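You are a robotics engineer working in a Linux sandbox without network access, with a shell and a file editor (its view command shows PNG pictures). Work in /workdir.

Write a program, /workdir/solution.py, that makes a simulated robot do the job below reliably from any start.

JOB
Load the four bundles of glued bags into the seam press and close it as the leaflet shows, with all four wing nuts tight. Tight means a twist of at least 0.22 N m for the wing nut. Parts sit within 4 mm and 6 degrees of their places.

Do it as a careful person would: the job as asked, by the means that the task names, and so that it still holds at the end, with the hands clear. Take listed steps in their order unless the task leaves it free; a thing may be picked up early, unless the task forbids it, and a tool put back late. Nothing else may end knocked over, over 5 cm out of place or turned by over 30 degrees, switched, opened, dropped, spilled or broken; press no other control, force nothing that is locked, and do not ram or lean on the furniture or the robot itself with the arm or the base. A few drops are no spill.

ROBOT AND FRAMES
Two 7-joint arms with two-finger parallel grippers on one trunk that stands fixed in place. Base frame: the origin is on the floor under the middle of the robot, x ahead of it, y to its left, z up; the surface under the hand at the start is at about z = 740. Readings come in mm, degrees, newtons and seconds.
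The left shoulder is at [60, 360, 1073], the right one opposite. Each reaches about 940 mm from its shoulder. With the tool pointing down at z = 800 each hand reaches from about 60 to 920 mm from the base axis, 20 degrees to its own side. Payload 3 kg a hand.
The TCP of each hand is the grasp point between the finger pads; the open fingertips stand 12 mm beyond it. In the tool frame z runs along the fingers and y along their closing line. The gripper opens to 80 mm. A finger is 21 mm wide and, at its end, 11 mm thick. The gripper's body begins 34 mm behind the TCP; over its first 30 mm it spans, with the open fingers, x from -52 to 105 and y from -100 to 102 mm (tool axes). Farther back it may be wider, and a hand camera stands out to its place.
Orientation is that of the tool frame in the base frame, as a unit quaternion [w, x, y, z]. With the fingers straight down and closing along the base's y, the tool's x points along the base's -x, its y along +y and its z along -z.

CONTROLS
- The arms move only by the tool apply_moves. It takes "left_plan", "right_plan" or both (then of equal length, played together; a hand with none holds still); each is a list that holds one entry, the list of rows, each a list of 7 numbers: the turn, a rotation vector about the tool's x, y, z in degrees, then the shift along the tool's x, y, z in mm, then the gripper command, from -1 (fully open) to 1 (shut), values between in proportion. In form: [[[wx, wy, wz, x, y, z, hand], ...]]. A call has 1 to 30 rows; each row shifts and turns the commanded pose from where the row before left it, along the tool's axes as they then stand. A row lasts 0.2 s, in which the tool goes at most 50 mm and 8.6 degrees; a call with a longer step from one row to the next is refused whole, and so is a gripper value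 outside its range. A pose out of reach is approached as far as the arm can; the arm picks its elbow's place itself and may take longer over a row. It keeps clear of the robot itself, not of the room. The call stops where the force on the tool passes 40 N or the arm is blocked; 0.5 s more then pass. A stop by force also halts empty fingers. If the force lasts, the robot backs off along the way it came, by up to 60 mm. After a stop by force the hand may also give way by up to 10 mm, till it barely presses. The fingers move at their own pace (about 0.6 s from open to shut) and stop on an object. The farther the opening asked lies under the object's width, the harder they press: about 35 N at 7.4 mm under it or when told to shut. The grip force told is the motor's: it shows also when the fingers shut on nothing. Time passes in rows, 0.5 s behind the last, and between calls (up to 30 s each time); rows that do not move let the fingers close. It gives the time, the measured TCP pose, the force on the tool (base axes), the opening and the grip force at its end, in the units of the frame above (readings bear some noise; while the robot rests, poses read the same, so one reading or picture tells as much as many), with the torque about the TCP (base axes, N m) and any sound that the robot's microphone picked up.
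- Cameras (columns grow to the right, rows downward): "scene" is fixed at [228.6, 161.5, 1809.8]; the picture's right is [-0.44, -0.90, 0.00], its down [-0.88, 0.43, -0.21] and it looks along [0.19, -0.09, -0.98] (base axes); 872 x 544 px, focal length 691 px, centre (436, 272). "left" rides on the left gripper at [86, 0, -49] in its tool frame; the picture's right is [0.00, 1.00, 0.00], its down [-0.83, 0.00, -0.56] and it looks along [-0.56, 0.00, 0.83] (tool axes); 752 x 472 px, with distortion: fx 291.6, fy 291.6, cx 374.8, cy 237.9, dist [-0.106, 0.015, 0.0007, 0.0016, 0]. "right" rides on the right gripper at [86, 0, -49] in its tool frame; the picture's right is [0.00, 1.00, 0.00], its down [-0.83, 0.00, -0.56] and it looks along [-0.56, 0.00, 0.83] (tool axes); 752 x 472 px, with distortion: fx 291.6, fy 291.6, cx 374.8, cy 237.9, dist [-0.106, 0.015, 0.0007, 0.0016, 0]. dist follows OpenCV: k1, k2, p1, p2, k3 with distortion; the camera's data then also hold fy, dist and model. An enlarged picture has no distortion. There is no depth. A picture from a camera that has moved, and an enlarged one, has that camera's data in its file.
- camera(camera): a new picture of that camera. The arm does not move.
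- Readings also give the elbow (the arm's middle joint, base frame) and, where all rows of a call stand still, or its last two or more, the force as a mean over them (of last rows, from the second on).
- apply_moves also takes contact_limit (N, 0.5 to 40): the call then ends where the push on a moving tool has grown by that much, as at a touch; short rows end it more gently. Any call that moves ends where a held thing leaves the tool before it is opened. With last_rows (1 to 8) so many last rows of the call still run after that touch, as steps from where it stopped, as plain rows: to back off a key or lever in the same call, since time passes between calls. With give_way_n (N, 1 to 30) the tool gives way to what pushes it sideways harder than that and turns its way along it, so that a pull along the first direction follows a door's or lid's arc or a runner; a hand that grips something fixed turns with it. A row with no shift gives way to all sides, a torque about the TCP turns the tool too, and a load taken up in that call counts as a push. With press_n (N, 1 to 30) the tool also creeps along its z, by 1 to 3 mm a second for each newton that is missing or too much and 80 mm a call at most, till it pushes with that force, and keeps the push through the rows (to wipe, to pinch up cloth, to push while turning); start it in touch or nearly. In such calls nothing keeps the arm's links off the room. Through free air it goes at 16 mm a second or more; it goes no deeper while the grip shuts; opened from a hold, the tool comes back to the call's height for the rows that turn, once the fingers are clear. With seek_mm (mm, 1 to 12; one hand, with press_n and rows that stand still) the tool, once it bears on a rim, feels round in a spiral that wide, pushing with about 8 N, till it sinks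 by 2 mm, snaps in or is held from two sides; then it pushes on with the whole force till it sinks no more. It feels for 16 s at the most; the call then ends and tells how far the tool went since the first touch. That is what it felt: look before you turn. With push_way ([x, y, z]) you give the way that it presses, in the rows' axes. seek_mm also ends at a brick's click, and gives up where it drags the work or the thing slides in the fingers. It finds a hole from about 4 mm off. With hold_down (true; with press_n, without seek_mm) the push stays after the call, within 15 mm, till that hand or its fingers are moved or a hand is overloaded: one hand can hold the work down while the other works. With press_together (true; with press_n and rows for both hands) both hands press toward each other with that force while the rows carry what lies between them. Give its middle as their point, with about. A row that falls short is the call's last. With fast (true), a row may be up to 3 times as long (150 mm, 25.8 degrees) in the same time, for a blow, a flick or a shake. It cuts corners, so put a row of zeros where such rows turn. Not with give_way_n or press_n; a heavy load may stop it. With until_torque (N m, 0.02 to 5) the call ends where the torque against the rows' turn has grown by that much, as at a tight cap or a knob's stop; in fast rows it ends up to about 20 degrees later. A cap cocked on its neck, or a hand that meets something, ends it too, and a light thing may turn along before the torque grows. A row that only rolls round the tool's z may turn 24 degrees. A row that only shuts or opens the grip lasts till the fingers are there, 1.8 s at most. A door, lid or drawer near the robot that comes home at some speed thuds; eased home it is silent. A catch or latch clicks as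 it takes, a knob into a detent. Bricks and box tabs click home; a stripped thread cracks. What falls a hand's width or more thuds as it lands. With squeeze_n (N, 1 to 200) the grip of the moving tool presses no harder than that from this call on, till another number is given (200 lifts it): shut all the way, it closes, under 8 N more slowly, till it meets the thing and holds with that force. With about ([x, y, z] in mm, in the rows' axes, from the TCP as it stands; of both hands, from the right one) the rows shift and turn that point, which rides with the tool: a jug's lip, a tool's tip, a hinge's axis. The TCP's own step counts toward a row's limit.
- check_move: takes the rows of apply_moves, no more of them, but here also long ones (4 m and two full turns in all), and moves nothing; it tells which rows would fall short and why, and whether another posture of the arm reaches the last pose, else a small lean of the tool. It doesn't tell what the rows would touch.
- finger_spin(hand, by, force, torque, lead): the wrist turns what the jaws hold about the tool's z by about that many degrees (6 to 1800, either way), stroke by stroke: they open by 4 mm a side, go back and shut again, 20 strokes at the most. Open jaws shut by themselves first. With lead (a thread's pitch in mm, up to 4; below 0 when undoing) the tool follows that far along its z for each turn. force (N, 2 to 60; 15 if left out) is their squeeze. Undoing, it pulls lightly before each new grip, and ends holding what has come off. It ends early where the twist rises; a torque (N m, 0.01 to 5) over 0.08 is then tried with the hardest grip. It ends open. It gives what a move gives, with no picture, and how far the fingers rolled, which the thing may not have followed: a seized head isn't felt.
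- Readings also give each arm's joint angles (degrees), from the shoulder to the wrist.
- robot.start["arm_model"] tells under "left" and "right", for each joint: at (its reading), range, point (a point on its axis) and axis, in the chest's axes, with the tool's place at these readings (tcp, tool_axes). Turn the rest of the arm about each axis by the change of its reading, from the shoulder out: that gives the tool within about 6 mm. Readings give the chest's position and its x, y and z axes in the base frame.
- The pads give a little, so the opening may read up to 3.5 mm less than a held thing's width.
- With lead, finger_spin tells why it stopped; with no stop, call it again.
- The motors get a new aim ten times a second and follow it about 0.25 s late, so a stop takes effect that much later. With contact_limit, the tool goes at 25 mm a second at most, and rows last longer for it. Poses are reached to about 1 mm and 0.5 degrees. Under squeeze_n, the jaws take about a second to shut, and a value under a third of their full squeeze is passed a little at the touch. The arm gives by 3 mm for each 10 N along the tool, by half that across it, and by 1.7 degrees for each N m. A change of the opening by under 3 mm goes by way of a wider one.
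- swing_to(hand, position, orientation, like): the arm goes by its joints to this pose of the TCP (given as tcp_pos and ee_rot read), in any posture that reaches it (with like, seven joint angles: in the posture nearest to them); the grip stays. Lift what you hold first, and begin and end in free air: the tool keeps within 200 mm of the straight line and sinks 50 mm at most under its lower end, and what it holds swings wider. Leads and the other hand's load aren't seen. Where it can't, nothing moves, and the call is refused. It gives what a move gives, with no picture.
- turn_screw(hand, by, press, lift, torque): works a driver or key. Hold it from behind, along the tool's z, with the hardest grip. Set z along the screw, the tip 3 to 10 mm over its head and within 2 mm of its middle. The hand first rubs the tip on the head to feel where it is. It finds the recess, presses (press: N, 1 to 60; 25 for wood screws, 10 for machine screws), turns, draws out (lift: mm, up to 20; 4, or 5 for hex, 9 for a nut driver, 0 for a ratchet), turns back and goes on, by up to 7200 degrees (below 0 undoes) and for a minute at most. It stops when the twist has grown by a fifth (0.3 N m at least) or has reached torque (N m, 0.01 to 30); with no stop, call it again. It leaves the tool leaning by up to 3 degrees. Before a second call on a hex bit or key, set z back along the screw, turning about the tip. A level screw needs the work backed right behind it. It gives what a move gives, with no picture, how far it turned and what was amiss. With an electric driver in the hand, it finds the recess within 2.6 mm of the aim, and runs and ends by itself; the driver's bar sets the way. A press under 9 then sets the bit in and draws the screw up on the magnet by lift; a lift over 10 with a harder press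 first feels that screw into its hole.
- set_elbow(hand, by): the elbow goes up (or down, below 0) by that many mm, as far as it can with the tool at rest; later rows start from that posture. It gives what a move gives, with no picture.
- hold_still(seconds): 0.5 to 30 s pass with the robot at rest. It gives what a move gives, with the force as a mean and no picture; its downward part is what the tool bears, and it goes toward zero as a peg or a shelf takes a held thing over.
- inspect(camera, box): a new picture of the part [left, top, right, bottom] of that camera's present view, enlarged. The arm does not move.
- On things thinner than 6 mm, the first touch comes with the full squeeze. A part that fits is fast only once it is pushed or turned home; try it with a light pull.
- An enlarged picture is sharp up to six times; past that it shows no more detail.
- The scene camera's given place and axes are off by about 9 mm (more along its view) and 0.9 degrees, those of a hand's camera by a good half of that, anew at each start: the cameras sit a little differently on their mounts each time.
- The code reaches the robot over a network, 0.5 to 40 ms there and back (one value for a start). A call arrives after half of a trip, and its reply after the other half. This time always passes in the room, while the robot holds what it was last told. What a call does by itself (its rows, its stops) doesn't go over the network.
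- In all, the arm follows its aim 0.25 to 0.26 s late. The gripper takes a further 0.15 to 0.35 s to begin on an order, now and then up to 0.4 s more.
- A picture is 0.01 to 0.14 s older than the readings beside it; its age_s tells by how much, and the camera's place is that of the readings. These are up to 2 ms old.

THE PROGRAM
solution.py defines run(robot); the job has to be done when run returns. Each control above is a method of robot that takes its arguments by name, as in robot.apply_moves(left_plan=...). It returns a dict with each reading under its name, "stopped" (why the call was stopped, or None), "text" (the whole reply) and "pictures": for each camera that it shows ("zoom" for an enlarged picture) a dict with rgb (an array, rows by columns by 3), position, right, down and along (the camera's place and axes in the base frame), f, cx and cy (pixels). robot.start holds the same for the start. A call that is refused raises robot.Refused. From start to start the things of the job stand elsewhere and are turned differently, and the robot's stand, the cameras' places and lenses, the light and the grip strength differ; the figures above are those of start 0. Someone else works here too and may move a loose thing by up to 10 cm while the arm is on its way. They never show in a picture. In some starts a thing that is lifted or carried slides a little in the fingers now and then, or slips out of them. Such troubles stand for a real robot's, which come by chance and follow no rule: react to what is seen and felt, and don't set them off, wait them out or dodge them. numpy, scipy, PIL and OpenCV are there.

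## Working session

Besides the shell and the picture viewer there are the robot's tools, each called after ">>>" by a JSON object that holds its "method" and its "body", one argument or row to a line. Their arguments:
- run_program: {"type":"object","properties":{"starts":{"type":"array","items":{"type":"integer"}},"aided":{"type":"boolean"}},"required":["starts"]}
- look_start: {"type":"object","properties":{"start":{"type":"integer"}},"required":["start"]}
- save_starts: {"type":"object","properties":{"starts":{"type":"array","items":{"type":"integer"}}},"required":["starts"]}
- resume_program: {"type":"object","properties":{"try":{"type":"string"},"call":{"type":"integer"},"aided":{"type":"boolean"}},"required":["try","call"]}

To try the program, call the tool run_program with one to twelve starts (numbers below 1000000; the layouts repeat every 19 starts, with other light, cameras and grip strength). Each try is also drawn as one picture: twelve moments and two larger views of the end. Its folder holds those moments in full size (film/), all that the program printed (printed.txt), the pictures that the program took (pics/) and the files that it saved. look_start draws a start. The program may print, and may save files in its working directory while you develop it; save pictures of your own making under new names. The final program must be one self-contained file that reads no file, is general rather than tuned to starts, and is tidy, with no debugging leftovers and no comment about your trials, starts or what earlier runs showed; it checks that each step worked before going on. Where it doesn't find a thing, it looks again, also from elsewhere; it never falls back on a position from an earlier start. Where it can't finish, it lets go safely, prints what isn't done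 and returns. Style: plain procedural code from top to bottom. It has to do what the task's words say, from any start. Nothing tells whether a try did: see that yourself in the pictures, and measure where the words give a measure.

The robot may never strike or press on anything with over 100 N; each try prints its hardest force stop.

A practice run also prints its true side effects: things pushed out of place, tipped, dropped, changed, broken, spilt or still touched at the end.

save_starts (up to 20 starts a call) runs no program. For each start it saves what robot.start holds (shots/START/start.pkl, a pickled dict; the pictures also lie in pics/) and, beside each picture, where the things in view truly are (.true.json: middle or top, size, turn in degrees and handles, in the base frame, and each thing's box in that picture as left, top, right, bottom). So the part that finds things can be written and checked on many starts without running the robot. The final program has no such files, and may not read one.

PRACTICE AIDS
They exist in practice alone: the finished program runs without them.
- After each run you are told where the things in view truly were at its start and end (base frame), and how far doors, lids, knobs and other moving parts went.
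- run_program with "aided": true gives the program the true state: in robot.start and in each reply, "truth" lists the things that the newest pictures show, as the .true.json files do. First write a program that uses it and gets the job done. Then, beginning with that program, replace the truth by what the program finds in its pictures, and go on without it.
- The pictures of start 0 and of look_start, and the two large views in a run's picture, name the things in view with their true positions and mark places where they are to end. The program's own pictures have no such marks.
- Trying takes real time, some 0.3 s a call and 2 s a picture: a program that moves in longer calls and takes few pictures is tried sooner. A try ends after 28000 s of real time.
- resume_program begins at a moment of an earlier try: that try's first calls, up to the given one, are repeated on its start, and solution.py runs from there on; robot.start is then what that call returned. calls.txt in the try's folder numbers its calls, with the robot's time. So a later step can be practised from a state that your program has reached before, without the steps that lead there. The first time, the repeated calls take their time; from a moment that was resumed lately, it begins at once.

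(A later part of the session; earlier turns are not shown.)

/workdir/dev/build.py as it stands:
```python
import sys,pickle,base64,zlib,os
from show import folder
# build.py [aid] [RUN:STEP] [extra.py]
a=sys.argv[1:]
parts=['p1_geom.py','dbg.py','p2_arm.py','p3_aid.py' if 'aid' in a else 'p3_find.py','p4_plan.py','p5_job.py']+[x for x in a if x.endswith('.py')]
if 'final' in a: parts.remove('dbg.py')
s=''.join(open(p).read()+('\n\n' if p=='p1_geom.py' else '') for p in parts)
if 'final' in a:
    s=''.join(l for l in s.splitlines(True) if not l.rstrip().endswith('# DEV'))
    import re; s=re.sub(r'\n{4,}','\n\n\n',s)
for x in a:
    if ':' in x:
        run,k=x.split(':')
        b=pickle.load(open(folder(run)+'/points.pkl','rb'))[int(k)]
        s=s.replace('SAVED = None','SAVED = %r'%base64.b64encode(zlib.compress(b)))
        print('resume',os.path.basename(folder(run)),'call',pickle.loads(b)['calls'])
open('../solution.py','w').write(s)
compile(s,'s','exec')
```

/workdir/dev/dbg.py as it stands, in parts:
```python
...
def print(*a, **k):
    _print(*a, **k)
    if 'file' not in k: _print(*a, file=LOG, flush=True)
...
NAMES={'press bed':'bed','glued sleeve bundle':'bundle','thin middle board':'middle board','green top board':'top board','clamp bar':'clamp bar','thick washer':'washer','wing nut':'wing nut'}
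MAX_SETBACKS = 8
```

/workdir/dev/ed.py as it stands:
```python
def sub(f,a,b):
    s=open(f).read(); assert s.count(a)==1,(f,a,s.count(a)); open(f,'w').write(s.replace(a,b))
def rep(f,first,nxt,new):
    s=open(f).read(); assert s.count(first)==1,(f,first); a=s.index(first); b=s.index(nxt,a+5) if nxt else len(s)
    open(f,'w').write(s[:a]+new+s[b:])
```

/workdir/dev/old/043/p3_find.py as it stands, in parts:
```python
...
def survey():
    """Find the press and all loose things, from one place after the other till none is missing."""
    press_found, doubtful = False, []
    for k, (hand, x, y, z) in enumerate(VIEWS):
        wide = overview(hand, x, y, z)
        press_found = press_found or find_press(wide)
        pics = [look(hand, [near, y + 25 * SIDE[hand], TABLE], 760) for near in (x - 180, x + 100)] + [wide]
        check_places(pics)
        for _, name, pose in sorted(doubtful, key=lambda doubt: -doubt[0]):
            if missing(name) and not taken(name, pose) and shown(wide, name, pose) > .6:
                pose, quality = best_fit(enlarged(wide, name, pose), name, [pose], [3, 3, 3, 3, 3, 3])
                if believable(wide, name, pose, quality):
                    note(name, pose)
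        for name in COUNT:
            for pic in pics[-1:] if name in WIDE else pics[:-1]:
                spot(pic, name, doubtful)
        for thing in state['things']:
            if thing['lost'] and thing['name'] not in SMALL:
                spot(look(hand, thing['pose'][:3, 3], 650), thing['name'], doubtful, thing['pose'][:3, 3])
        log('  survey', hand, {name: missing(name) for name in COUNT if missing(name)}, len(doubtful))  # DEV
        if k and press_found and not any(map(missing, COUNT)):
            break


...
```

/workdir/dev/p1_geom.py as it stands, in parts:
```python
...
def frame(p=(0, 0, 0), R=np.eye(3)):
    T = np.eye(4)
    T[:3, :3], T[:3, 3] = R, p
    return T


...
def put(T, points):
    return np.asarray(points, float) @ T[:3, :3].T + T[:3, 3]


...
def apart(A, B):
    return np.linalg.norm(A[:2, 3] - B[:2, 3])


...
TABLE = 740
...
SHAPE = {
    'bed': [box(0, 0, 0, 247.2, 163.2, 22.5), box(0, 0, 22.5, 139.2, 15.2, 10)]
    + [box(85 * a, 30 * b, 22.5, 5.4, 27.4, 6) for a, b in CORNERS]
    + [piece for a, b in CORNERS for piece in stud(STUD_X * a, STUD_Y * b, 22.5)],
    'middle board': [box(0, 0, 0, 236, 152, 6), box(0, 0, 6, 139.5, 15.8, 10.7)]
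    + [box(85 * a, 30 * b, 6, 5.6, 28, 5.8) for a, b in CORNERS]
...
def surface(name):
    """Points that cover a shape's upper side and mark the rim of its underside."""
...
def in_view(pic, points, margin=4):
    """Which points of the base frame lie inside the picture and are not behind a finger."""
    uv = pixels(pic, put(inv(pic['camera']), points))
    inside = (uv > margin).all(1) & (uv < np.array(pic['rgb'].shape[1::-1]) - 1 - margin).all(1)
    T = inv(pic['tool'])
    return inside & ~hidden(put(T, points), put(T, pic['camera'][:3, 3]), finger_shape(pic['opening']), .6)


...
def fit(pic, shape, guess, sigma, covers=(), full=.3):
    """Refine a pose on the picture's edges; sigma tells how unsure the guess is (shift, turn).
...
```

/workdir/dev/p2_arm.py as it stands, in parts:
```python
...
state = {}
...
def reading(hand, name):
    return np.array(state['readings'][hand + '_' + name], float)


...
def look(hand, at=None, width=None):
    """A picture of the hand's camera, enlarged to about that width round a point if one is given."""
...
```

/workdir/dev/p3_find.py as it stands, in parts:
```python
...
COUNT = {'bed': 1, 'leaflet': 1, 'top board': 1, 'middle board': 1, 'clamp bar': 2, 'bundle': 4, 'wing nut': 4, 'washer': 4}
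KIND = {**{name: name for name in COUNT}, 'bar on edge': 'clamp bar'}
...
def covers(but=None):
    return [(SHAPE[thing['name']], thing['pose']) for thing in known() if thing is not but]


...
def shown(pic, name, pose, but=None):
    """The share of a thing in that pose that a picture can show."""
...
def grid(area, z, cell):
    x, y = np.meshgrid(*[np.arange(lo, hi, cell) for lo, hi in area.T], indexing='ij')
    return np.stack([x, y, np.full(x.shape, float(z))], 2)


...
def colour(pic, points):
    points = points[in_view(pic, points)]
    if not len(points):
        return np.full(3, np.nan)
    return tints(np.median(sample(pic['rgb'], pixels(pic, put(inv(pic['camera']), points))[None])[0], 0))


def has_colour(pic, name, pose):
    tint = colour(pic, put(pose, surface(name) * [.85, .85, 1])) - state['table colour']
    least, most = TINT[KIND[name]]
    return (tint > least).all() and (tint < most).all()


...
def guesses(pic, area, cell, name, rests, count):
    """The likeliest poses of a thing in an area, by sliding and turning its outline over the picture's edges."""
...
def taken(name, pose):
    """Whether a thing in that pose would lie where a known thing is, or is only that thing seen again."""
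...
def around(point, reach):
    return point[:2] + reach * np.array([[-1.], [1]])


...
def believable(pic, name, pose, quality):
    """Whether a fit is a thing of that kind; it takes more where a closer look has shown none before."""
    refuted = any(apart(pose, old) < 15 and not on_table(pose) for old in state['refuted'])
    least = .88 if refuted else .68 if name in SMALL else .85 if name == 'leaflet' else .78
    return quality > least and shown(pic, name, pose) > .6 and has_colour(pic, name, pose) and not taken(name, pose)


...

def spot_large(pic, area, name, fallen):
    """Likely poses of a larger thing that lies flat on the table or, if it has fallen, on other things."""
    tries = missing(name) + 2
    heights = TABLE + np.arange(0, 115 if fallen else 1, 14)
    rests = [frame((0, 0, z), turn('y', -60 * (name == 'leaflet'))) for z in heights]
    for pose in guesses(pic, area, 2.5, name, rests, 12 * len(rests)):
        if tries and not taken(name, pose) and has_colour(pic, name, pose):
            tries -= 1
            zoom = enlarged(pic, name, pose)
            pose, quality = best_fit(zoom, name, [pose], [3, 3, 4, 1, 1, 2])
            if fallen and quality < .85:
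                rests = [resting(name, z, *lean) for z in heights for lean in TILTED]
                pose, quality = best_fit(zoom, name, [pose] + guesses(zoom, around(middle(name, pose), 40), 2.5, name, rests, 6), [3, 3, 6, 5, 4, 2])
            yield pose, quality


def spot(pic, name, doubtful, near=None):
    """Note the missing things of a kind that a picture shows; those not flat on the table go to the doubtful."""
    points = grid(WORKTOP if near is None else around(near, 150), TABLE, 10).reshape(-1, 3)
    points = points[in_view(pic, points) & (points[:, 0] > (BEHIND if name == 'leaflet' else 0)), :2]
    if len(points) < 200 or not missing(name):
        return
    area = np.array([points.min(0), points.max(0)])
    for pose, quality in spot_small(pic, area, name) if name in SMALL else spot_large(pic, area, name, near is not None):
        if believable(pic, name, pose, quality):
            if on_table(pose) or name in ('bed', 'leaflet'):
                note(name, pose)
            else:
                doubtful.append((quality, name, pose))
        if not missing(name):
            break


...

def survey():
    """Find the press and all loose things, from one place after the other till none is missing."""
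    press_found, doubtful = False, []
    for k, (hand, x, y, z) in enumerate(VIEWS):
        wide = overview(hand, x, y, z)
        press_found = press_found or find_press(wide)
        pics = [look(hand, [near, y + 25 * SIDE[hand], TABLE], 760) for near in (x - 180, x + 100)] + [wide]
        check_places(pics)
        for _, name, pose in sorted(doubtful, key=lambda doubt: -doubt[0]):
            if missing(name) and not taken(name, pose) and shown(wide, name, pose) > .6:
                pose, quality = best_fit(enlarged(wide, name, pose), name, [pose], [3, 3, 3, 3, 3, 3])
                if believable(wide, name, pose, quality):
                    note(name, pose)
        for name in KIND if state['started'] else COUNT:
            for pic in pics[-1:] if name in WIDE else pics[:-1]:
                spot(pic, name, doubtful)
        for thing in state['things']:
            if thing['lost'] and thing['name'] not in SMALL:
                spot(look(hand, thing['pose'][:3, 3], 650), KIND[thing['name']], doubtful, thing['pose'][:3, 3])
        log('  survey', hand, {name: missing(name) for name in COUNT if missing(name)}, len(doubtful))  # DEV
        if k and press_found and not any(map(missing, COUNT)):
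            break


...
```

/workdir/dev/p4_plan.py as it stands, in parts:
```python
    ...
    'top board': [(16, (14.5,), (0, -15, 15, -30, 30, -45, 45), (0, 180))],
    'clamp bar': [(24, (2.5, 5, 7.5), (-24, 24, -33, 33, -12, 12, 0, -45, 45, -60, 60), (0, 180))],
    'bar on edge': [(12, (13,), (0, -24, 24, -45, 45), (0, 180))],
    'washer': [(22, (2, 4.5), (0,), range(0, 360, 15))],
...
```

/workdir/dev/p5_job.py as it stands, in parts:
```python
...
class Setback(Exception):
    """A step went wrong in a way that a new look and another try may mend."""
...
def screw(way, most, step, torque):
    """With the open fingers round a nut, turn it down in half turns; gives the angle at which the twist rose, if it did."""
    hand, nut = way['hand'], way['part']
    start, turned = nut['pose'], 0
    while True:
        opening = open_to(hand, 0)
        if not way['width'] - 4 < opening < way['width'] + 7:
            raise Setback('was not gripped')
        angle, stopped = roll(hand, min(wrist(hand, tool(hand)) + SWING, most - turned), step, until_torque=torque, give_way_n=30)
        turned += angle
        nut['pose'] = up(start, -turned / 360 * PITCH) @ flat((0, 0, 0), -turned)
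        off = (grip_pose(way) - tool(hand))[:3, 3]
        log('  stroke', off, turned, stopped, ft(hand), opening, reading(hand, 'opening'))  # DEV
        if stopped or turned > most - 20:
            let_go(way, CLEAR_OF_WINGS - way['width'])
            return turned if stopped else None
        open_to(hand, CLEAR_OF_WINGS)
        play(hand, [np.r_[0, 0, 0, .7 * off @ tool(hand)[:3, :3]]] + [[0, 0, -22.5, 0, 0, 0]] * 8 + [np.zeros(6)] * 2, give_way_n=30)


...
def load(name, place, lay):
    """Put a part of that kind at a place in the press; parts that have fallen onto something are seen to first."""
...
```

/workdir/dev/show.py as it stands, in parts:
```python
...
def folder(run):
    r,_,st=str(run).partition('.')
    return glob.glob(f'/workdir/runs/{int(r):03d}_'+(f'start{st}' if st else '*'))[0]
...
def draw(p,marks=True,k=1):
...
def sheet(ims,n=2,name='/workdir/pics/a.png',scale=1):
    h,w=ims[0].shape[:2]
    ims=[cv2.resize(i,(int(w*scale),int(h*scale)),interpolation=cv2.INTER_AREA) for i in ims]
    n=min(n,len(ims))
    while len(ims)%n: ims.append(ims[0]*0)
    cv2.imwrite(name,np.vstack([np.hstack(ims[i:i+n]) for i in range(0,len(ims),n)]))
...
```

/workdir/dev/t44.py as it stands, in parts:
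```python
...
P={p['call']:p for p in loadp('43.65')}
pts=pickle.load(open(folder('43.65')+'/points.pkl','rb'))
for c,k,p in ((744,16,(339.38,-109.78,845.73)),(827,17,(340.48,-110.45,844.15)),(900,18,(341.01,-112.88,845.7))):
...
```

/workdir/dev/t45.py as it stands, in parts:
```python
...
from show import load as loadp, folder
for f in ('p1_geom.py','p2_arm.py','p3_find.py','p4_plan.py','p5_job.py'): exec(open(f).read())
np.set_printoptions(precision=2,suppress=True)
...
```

View /workdir/pics/a.png

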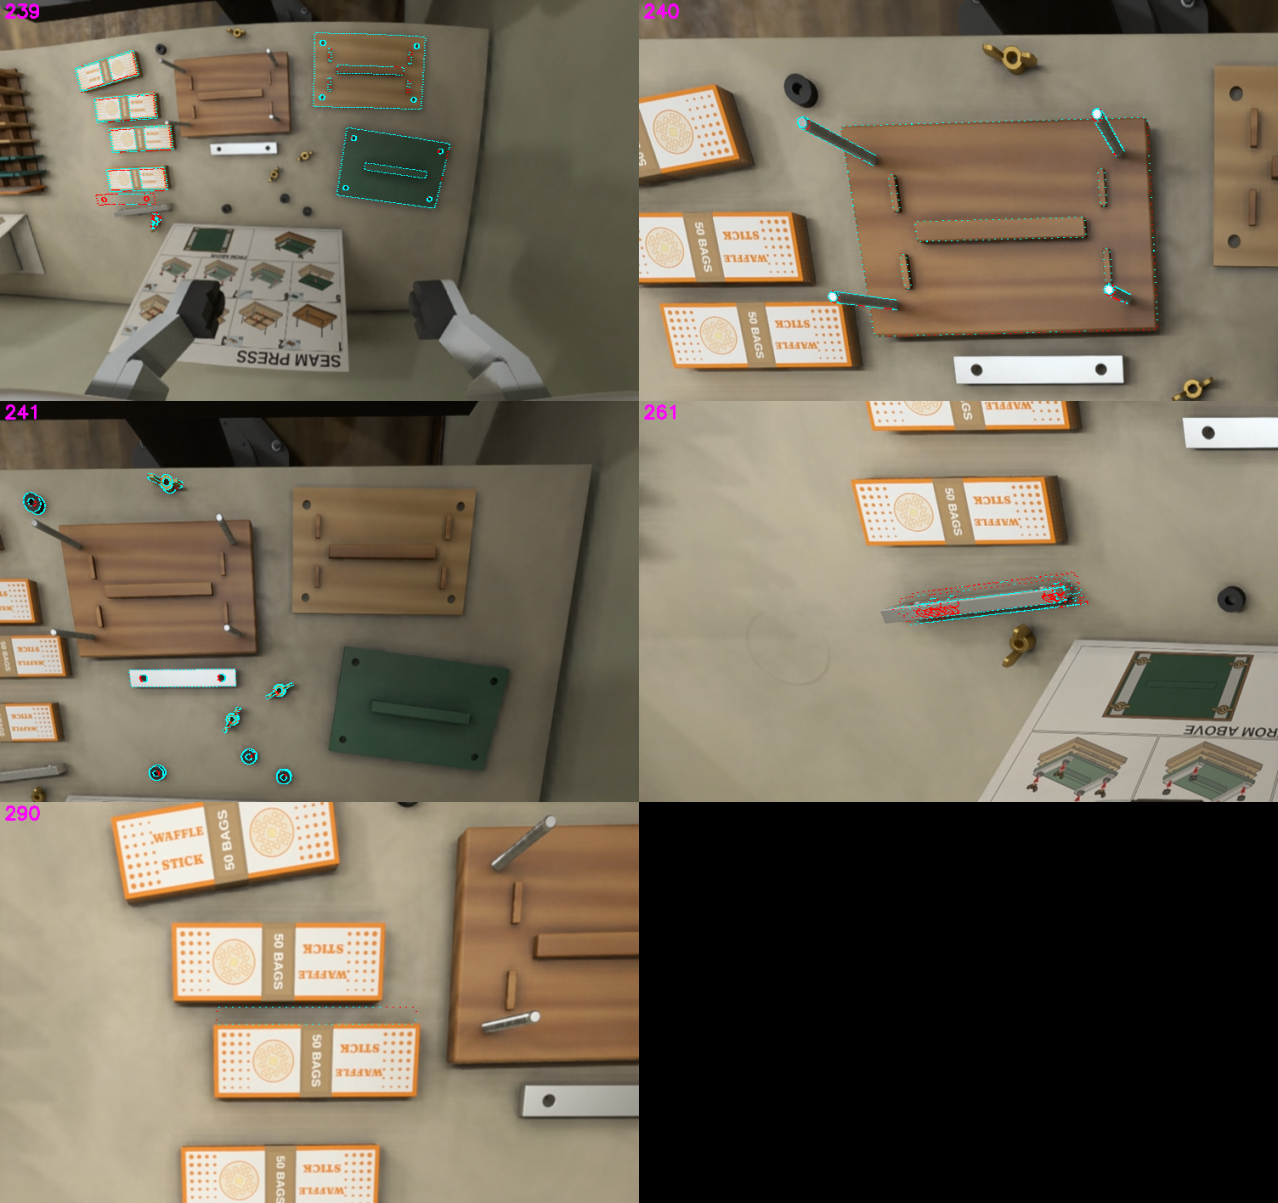

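```bash
cd /workdir/dev; export OMP_NUM_THREADS=1; cat > t46.py <<'E'
import pickle,time,sys
from show import load as loadp, folder
for f in ('p1_geom.py','p2_arm.py','p3_find.py','p4_plan.py','p5_job.py'): exec(open(f).read())
np.set_printoptions(precision=2,suppress=True)
name='bar on edge'
for run,key,c0,c1,true in (('46.57',1,238,331,(653.3,-183.7)),('43.74',6,463,546,(502,-98)),('46.60',0,128,300,(660,-284))):
    state.update(pickle.loads(pickle.load(open(folder(run)+'/points.pkl','rb'))[key]))
    bar=min((t for t in state['things'] if KIND[t['name']]=='clamp bar'),key=lambda t:apart(t['pose'],frame((*true,0)))); bar['lost']=True
    last=0
    for pic in loadp(run):
        if c0<=pic['call']<=c1:
            eye=pic['camera'][:3,3]; wid=752/pic['f']*np.linalg.norm(eye-(*true,750))
            if 'dist' in pic: state['table colour'] = colour(pic, grid(np.array([[260, -400], [760, 500]]), TABLE, 10).reshape(-1, 3))
            if 'dist' in pic or not 560<wid<900 or not in_view(pic,np.array([(*true,750)]),60).all(): continue
            G=guesses(pic,around(np.array(true),150),2.5,name,[frame((0,0,TABLE))],12)
            out=[]
            for k,g in enumerate(G):
                if taken(name,g): continue
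                ok=apart(g,frame((*true,0)))<9
                T,q=fit(pic,SHAPE[name],g,[3,3,4,1,1,2],covers())
                tint=colour(pic, put(T, surface(name) * [.85, .85, 1])) - state['table colour']
                if ok or q>.8: out.append(f"{'*' if ok else ''}{k}:{q:.2f} {int(has_colour(pic,name,g))}{int(has_colour(pic,name,T))} {tint}")
            print(run,pic['call'],round(wid),' | '.join(out)[:230],flush=True)
E
python t46.py
```

```text
46.57 243 814 *1:0.97 11 [ 0.03 -0.09 -0.08]
46.57 247 782 *1:0.99 11 [ 0.04 -0.09 -0.08]
46.57 261 694 *2:1.00 11 [ 0.07 -0.09 -0.07]
46.57 262 714 *1:0.98 11 [ 0.03 -0.09 -0.08]
46.57 268 809 *1:1.00 11 [ 0.33 -0.08 -0.13]
46.57 292 769 *1:1.00 11 [ 0.38 -0.08 -0.13]
46.57 293 616 *2:0.99 11 [ 0.33 -0.08 -0.13]
46.57 294 578 *2:0.99 11 [ 0.37 -0.08 -0.13]
46.57 303 672 *2:0.98 11 [ 0.01 -0.1  -0.07]
46.57 313 645 *2:0.98 11 [ 0.12 -0.09 -0.08]
46.57 315 685 *2:0.99 11 [ 0.06 -0.09 -0.08]
46.57 323 576 *1:0.94 11 [ 0.15 -0.11 -0.08]
43.74 473 754 1:0.97 00 [-0.65  0.01  0.02]
43.74 474 792 1:0.94 00 [-0.65  0.03  0.03]
43.74 475 775 1:0.95 00 [-0.64  0.03  0.02]
43.74 480 798 *0:0.83 11 [ 0.42 -0.04 -0.13] | 4:0.90 11 [ 0.18 -0.02 -0.07]
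43.74 481 690 *1:0.89 11 [ 0.46 -0.04 -0.13]
43.74 486 567 *1:0.90 11 [ 0.45 -0.04 -0.13]
43.74 487 603 *1:0.86 11 [ 0.42 -0.05 -0.13]
43.74 494 844 1:0.94 00 [-0.46  0.    0.01]
43.74 495 746 1:0.83 10 [-0.42  0.01  0.  ]
43.74 499 588 1:0.84 00 [-0.53  0.01  0.02]
43.74 500 627 1:0.93 00 [-0.6   0.01 -0.01] | 4:0.97 10 [-0.14 -0.    0.01]
43.74 501 649 1:0.91 00 [-0.58 -0.01  0.  ] | 3:0.95 11 [ 0.15 -0.02 -0.07]
43.74 508 805 *2:0.99 11 [ 0.55 -0.05 -0.13]
43.74 509 634 *1:1.00 11 [ 0.38 -0.04 -0.13]
43.74 528 753 *2:0.99 11 [ 0.41 -0.03 -0.1 ]
43.74 529 773 *3:1.00 11 [ 0.41 -0.03 -0.1 ]
43.74 530 811 *2:0.99 11 [ 0.39 -0.04 -0.1 ]
43.74 538 779 *1:0.68 11 [ 0.5  -0.04 -0.12]
43.74 539 605 *1:0.68 11 [ 0.5  -0.05 -0.12]
43.74 540 656 *1:0.68 11 [ 0.55 -0.05 -0.12]
43.74 543 607 *1:0.68 11 [ 0.55 -0.05 -0.12]
43.74 544 626 *1:0.68 11 [ 0.45 -0.04 -0.12]
43.74 545 667 *1:0.68 11 [ 0.6  -0.06 -0.12]
46.60 138 820 
46.60 139 891 
46.60 141 891 
46.60 160 851 
46.60 161 870 
46.60 162 830 
46.60 163 890 
46.60 165 870 
46.60 166 851 
46.60 167 832 
46.60 168 890 
46.60 173 808 
46.60 186 680 
46.60 187 573 
46.60 188 591 
46.60 197 706 1:0.91 11 [ 0.06  0.1  -0.13]
46.60 198 739 
46.60 200 707 
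46.60 205 668 1:0.89 11 [ 0.06  0.11 -0.13]
46.60 214 748 1:0.88 11 [ 0.05  0.09 -0.12]
46.60 215 805 1:0.88 11 [ 0.11  0.1  -0.12]
46.60 216 779 1:0.89 11 [ 0.04  0.08 -0.12]
46.60 224 604 
46.60 234 792 
46.60 235 615 
46.60 236 636 
46.60 237 661 
46.60 245 885 3:0.92 10 [-0.53  0.03  0.02]
46.60 247 865 
46.60 278 867 *1:0.96 11 [-0.03 -0.11 -0.11]
46.60 281 892 
46.60 295 824 *1:0.99 11 [ 0.03 -0.11 -0.11]
46.60 300 810 *0:1.00 11 [ 0.43 -0.1  -0.15]
```

```bash
cd /workdir/dev; export OMP_NUM_THREADS=1; cat > t47.py <<'E'
import pickle,time,sys
from show import load as loadp, folder, draw, sheet
for f in ('p1_geom.py','p2_arm.py','p3_find.py','p4_plan.py','p5_job.py'): exec(open(f).read())
np.set_printoptions(precision=2,suppress=True)
name='bar on edge'; true=(502,-98)
state.update(pickle.loads(pickle.load(open(folder('43.74')+'/points.pkl','rb'))[6]))
bar=min((t for t in state['things'] if KIND[t['name']]=='clamp bar'),key=lambda t:apart(t['pose'],frame((*true,0)))); bar['lost']=True
ims=[]
for pic in loadp('43.74'):
    if pic['call'] in (475,480,501,538):
        pic['marks']=[]
        for k,g in enumerate(guesses(pic,around(np.array(true),150),2.5,name,[frame((0,0,TABLE))],6)):
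            if not taken(name,g):
                T,q=fit(pic,SHAPE[name],g,[3,3,4,1,1,2],covers()); print(pic['call'],k,T[:3,3],q,shown(pic,name,T))
        ims.append(draw(pic))
sheet(ims)
E
python t47.py
```

```text
475 1 [508.52 -83.88 741.08] 0.9479166666666666 1.0
475 2 [ 462.36 -158.06  739.98] 0.4479166666666667 1.0
475 3 [ 426.69 -155.4   739.33] 0.44776119402985076 0.9926470588235294
475 4 [603.71 -37.96 739.67] 0.21428571428571427 0.8970588235294118
475 5 [549.06   4.95 739.28] 0.32098765432098764 1.0
480 0 [500.25 -99.43 740.15] 0.8333333333333334 1.0
480 2 [618.82   9.31 741.48] 0.6702127659574468 0.9852941176470589
480 3 [616.67 -38.63 741.37] 0.7763157894736842 0.9852941176470589
480 4 [ 422.83 -167.96  739.81] 0.896551724137931 0.3014705882352941
501 1 [507.97 -82.88 740.17] 0.90625 1.0
501 2 [ 459.45 -150.64  740.07] 0.5 1.0
501 3 [618.23   4.21 744.6 ] 0.9516129032258065 0.4117647058823529
501 4 [ 424.6 -158.   740. ] 0.43283582089552236 1.0
501 5 [608.98 -37.98 739.57] 0.5416666666666666 1.0
538 1 [501.42 -97.93 740.28] 0.6808510638297872 1.0
538 2 [ 461.22 -157.88  739.18] 0.3829787234042553 1.0
538 3 [611.99  29.66 740.06] 0.29473684210526313 0.9926470588235294
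538 4 [611.93 -35.81 740.16] 0.30434782608695654 0.9705882352941176
```

View /workdir/pics/a.png

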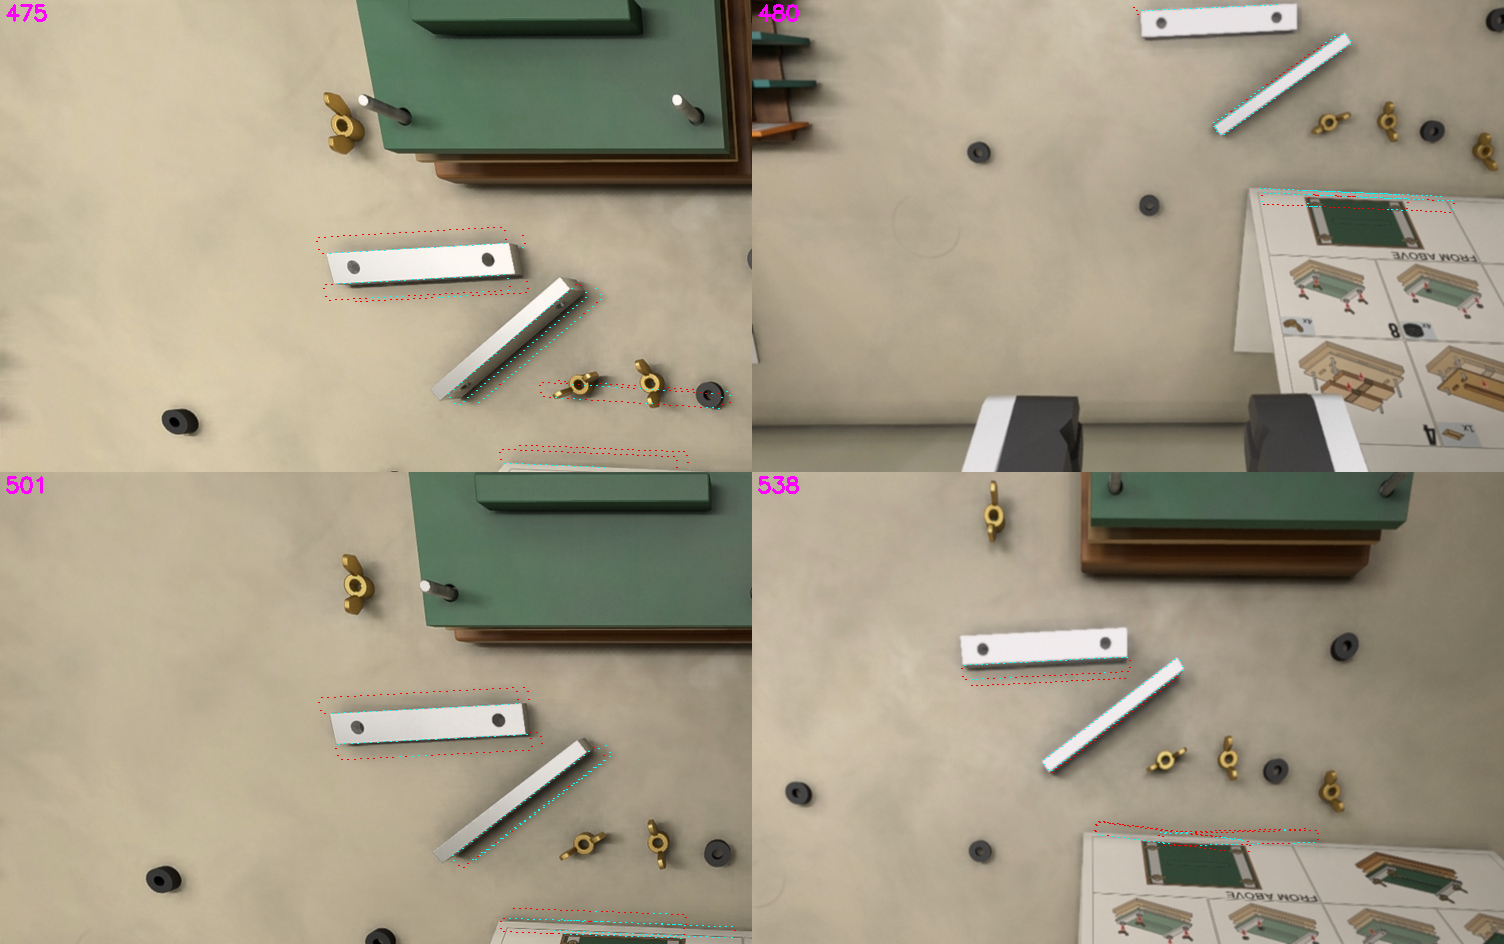

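```bash
cd /workdir/dev; export OMP_NUM_THREADS=1; python - <<'E'
from ed import *
f='p3_find.py'
sub(f, """        for name in KIND if state['started'] else COUNT:
""", """        for name in COUNT:
""")
sub(f, """                spot(look(hand, thing['pose'][:3, 3], 650), KIND[thing['name']], doubtful, thing['pose'][:3, 3])
""", """                look_round(hand, thing, doubtful)
""")
sub(f, '''def survey():''', '''def look_round(hand, thing, doubtful):
    """Look for a lost thing round the place where it was last, in any way that it may have fallen."""
    name, near = KIND[thing['name']], thing['pose'][:3, 3]
    pic = look(hand, near, 650)
    if name == 'clamp bar':
        spot(pic, 'bar on edge', doubtful, near)
    spot(pic, name, doubtful, near, fallen=True)


def survey():''')
sub(f, '''def spot(pic, name, doubtful, near=None):''', '''def spot(pic, name, doubtful, near=None, fallen=False):''')
sub(f, '''spot_large(pic, area, name, near is not None):''', '''spot_large(pic, area, name, fallen):''')
sub(f, """    least = .88 if refuted else""", """    least = .88 if refuted or name == 'bar on edge' else""")
E
python build.py; grep -n "def believable" -A6 p3_find.py
```

```text
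184:def believable(pic, name, pose, quality):
185-    """Whether a fit is a thing of that kind; it takes more where a closer look has shown none before."""
186-    refuted = any(apart(pose, old) < 15 and not on_table(pose) for old in state['refuted'])
187-    least = .88 if refuted or name == 'bar on edge' else .68 if name in SMALL else .85 if name == 'leaflet' else .78
188-    return quality > least and shown(pic, name, pose) > .6 and has_colour(pic, name, pose) and not taken(name, pose)
189-
190-
```

```bash
cd /workdir/dev; export OMP_NUM_THREADS=1; python - <<'E'
from ed import *
f='p5_job.py'
sub(f, """        if stopped or turned > most - 20:
""", """        if reading(hand, 'opening') < way['width'] - 4:
            raise Setback('slipped out of the fingers')
        if stopped or turned > most - 20:
""")
sub('dbg.py','MAX_SETBACKS = 8','MAX_SETBACKS = 14')
E
python build.py; (python tplan.py 0 1 2 3 4 5 6 7 8 9 | cut -c1-60 &  python tplan.py 10 11 12 13 14 15 16 17 18 | cut -c1-60; wait) 2>&1 | tail -22
```

```text
10 10.7 [clamp bar [523, 0] -> [680, -40] l c0.2 g9 t0] [cla
11 6.9 [clamp bar [551, 127] -> [660, -80] r c0 g10 t0] [was
12 14.6 [clamp bar [622, 134] -> [640, 140] l c0.4 g8.4 t0] 
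13 6.1 [clamp bar [477, 15] -> [620, -60] r c8.3 g5.7 t24] [
14 8.3 [clamp bar [514, 17] -> [640, -120] r c1.7 g8.1 t0] [
15 8.3 [clamp bar [520, -50] -> [520, -80] l c2 g10 t12] [wa
16 10.5 [clamp bar [493, 75] -> [640, -80] l c9.8 g3.5 t0] [
17 11.9 [clamp bar [464, -42] -> [520, -100] r c0.2 g9 t0] [
18 18.2 [washer [526, -145] -> [440, -200] r c1.8 g8.9 t12] 
0 14.3 [washer [289, -89] -> [540, -40] l c0 g10 t0] [wing n
1 7.3 [clamp bar [521, 96] -> [320, -40] r c6.6 g4.5 t0] b38
2 12.4 [clamp bar [452, 39] -> [500, -100] l c3.2 g6.6 t12] 
3 10.5 [clamp bar [562, -18] -> [580, -20] l c0 g10 t0] [was
4 12.0 [clamp bar [522, 85] -> [520, 160] l c4.5 g9.5 t12] [
5 13.3 [washer [217, 17] -> [320, -180] l c1.6 g9.1 t12] b38
6 10.7 b38l [clamp bar [514, -31] -> [420, -220] r c1.7 g7.3
7 10.7 [clamp bar [514, -67] -> [640, 60] l c0 g10 t0] [wash
8 10.7 [clamp bar [513, -10] -> [580, 0] l c9.8 g3.5 t0] [cl
9 6.4 [clamp bar [515, -57] -> [660, -120] r c0.6 g10 t0] b3
```

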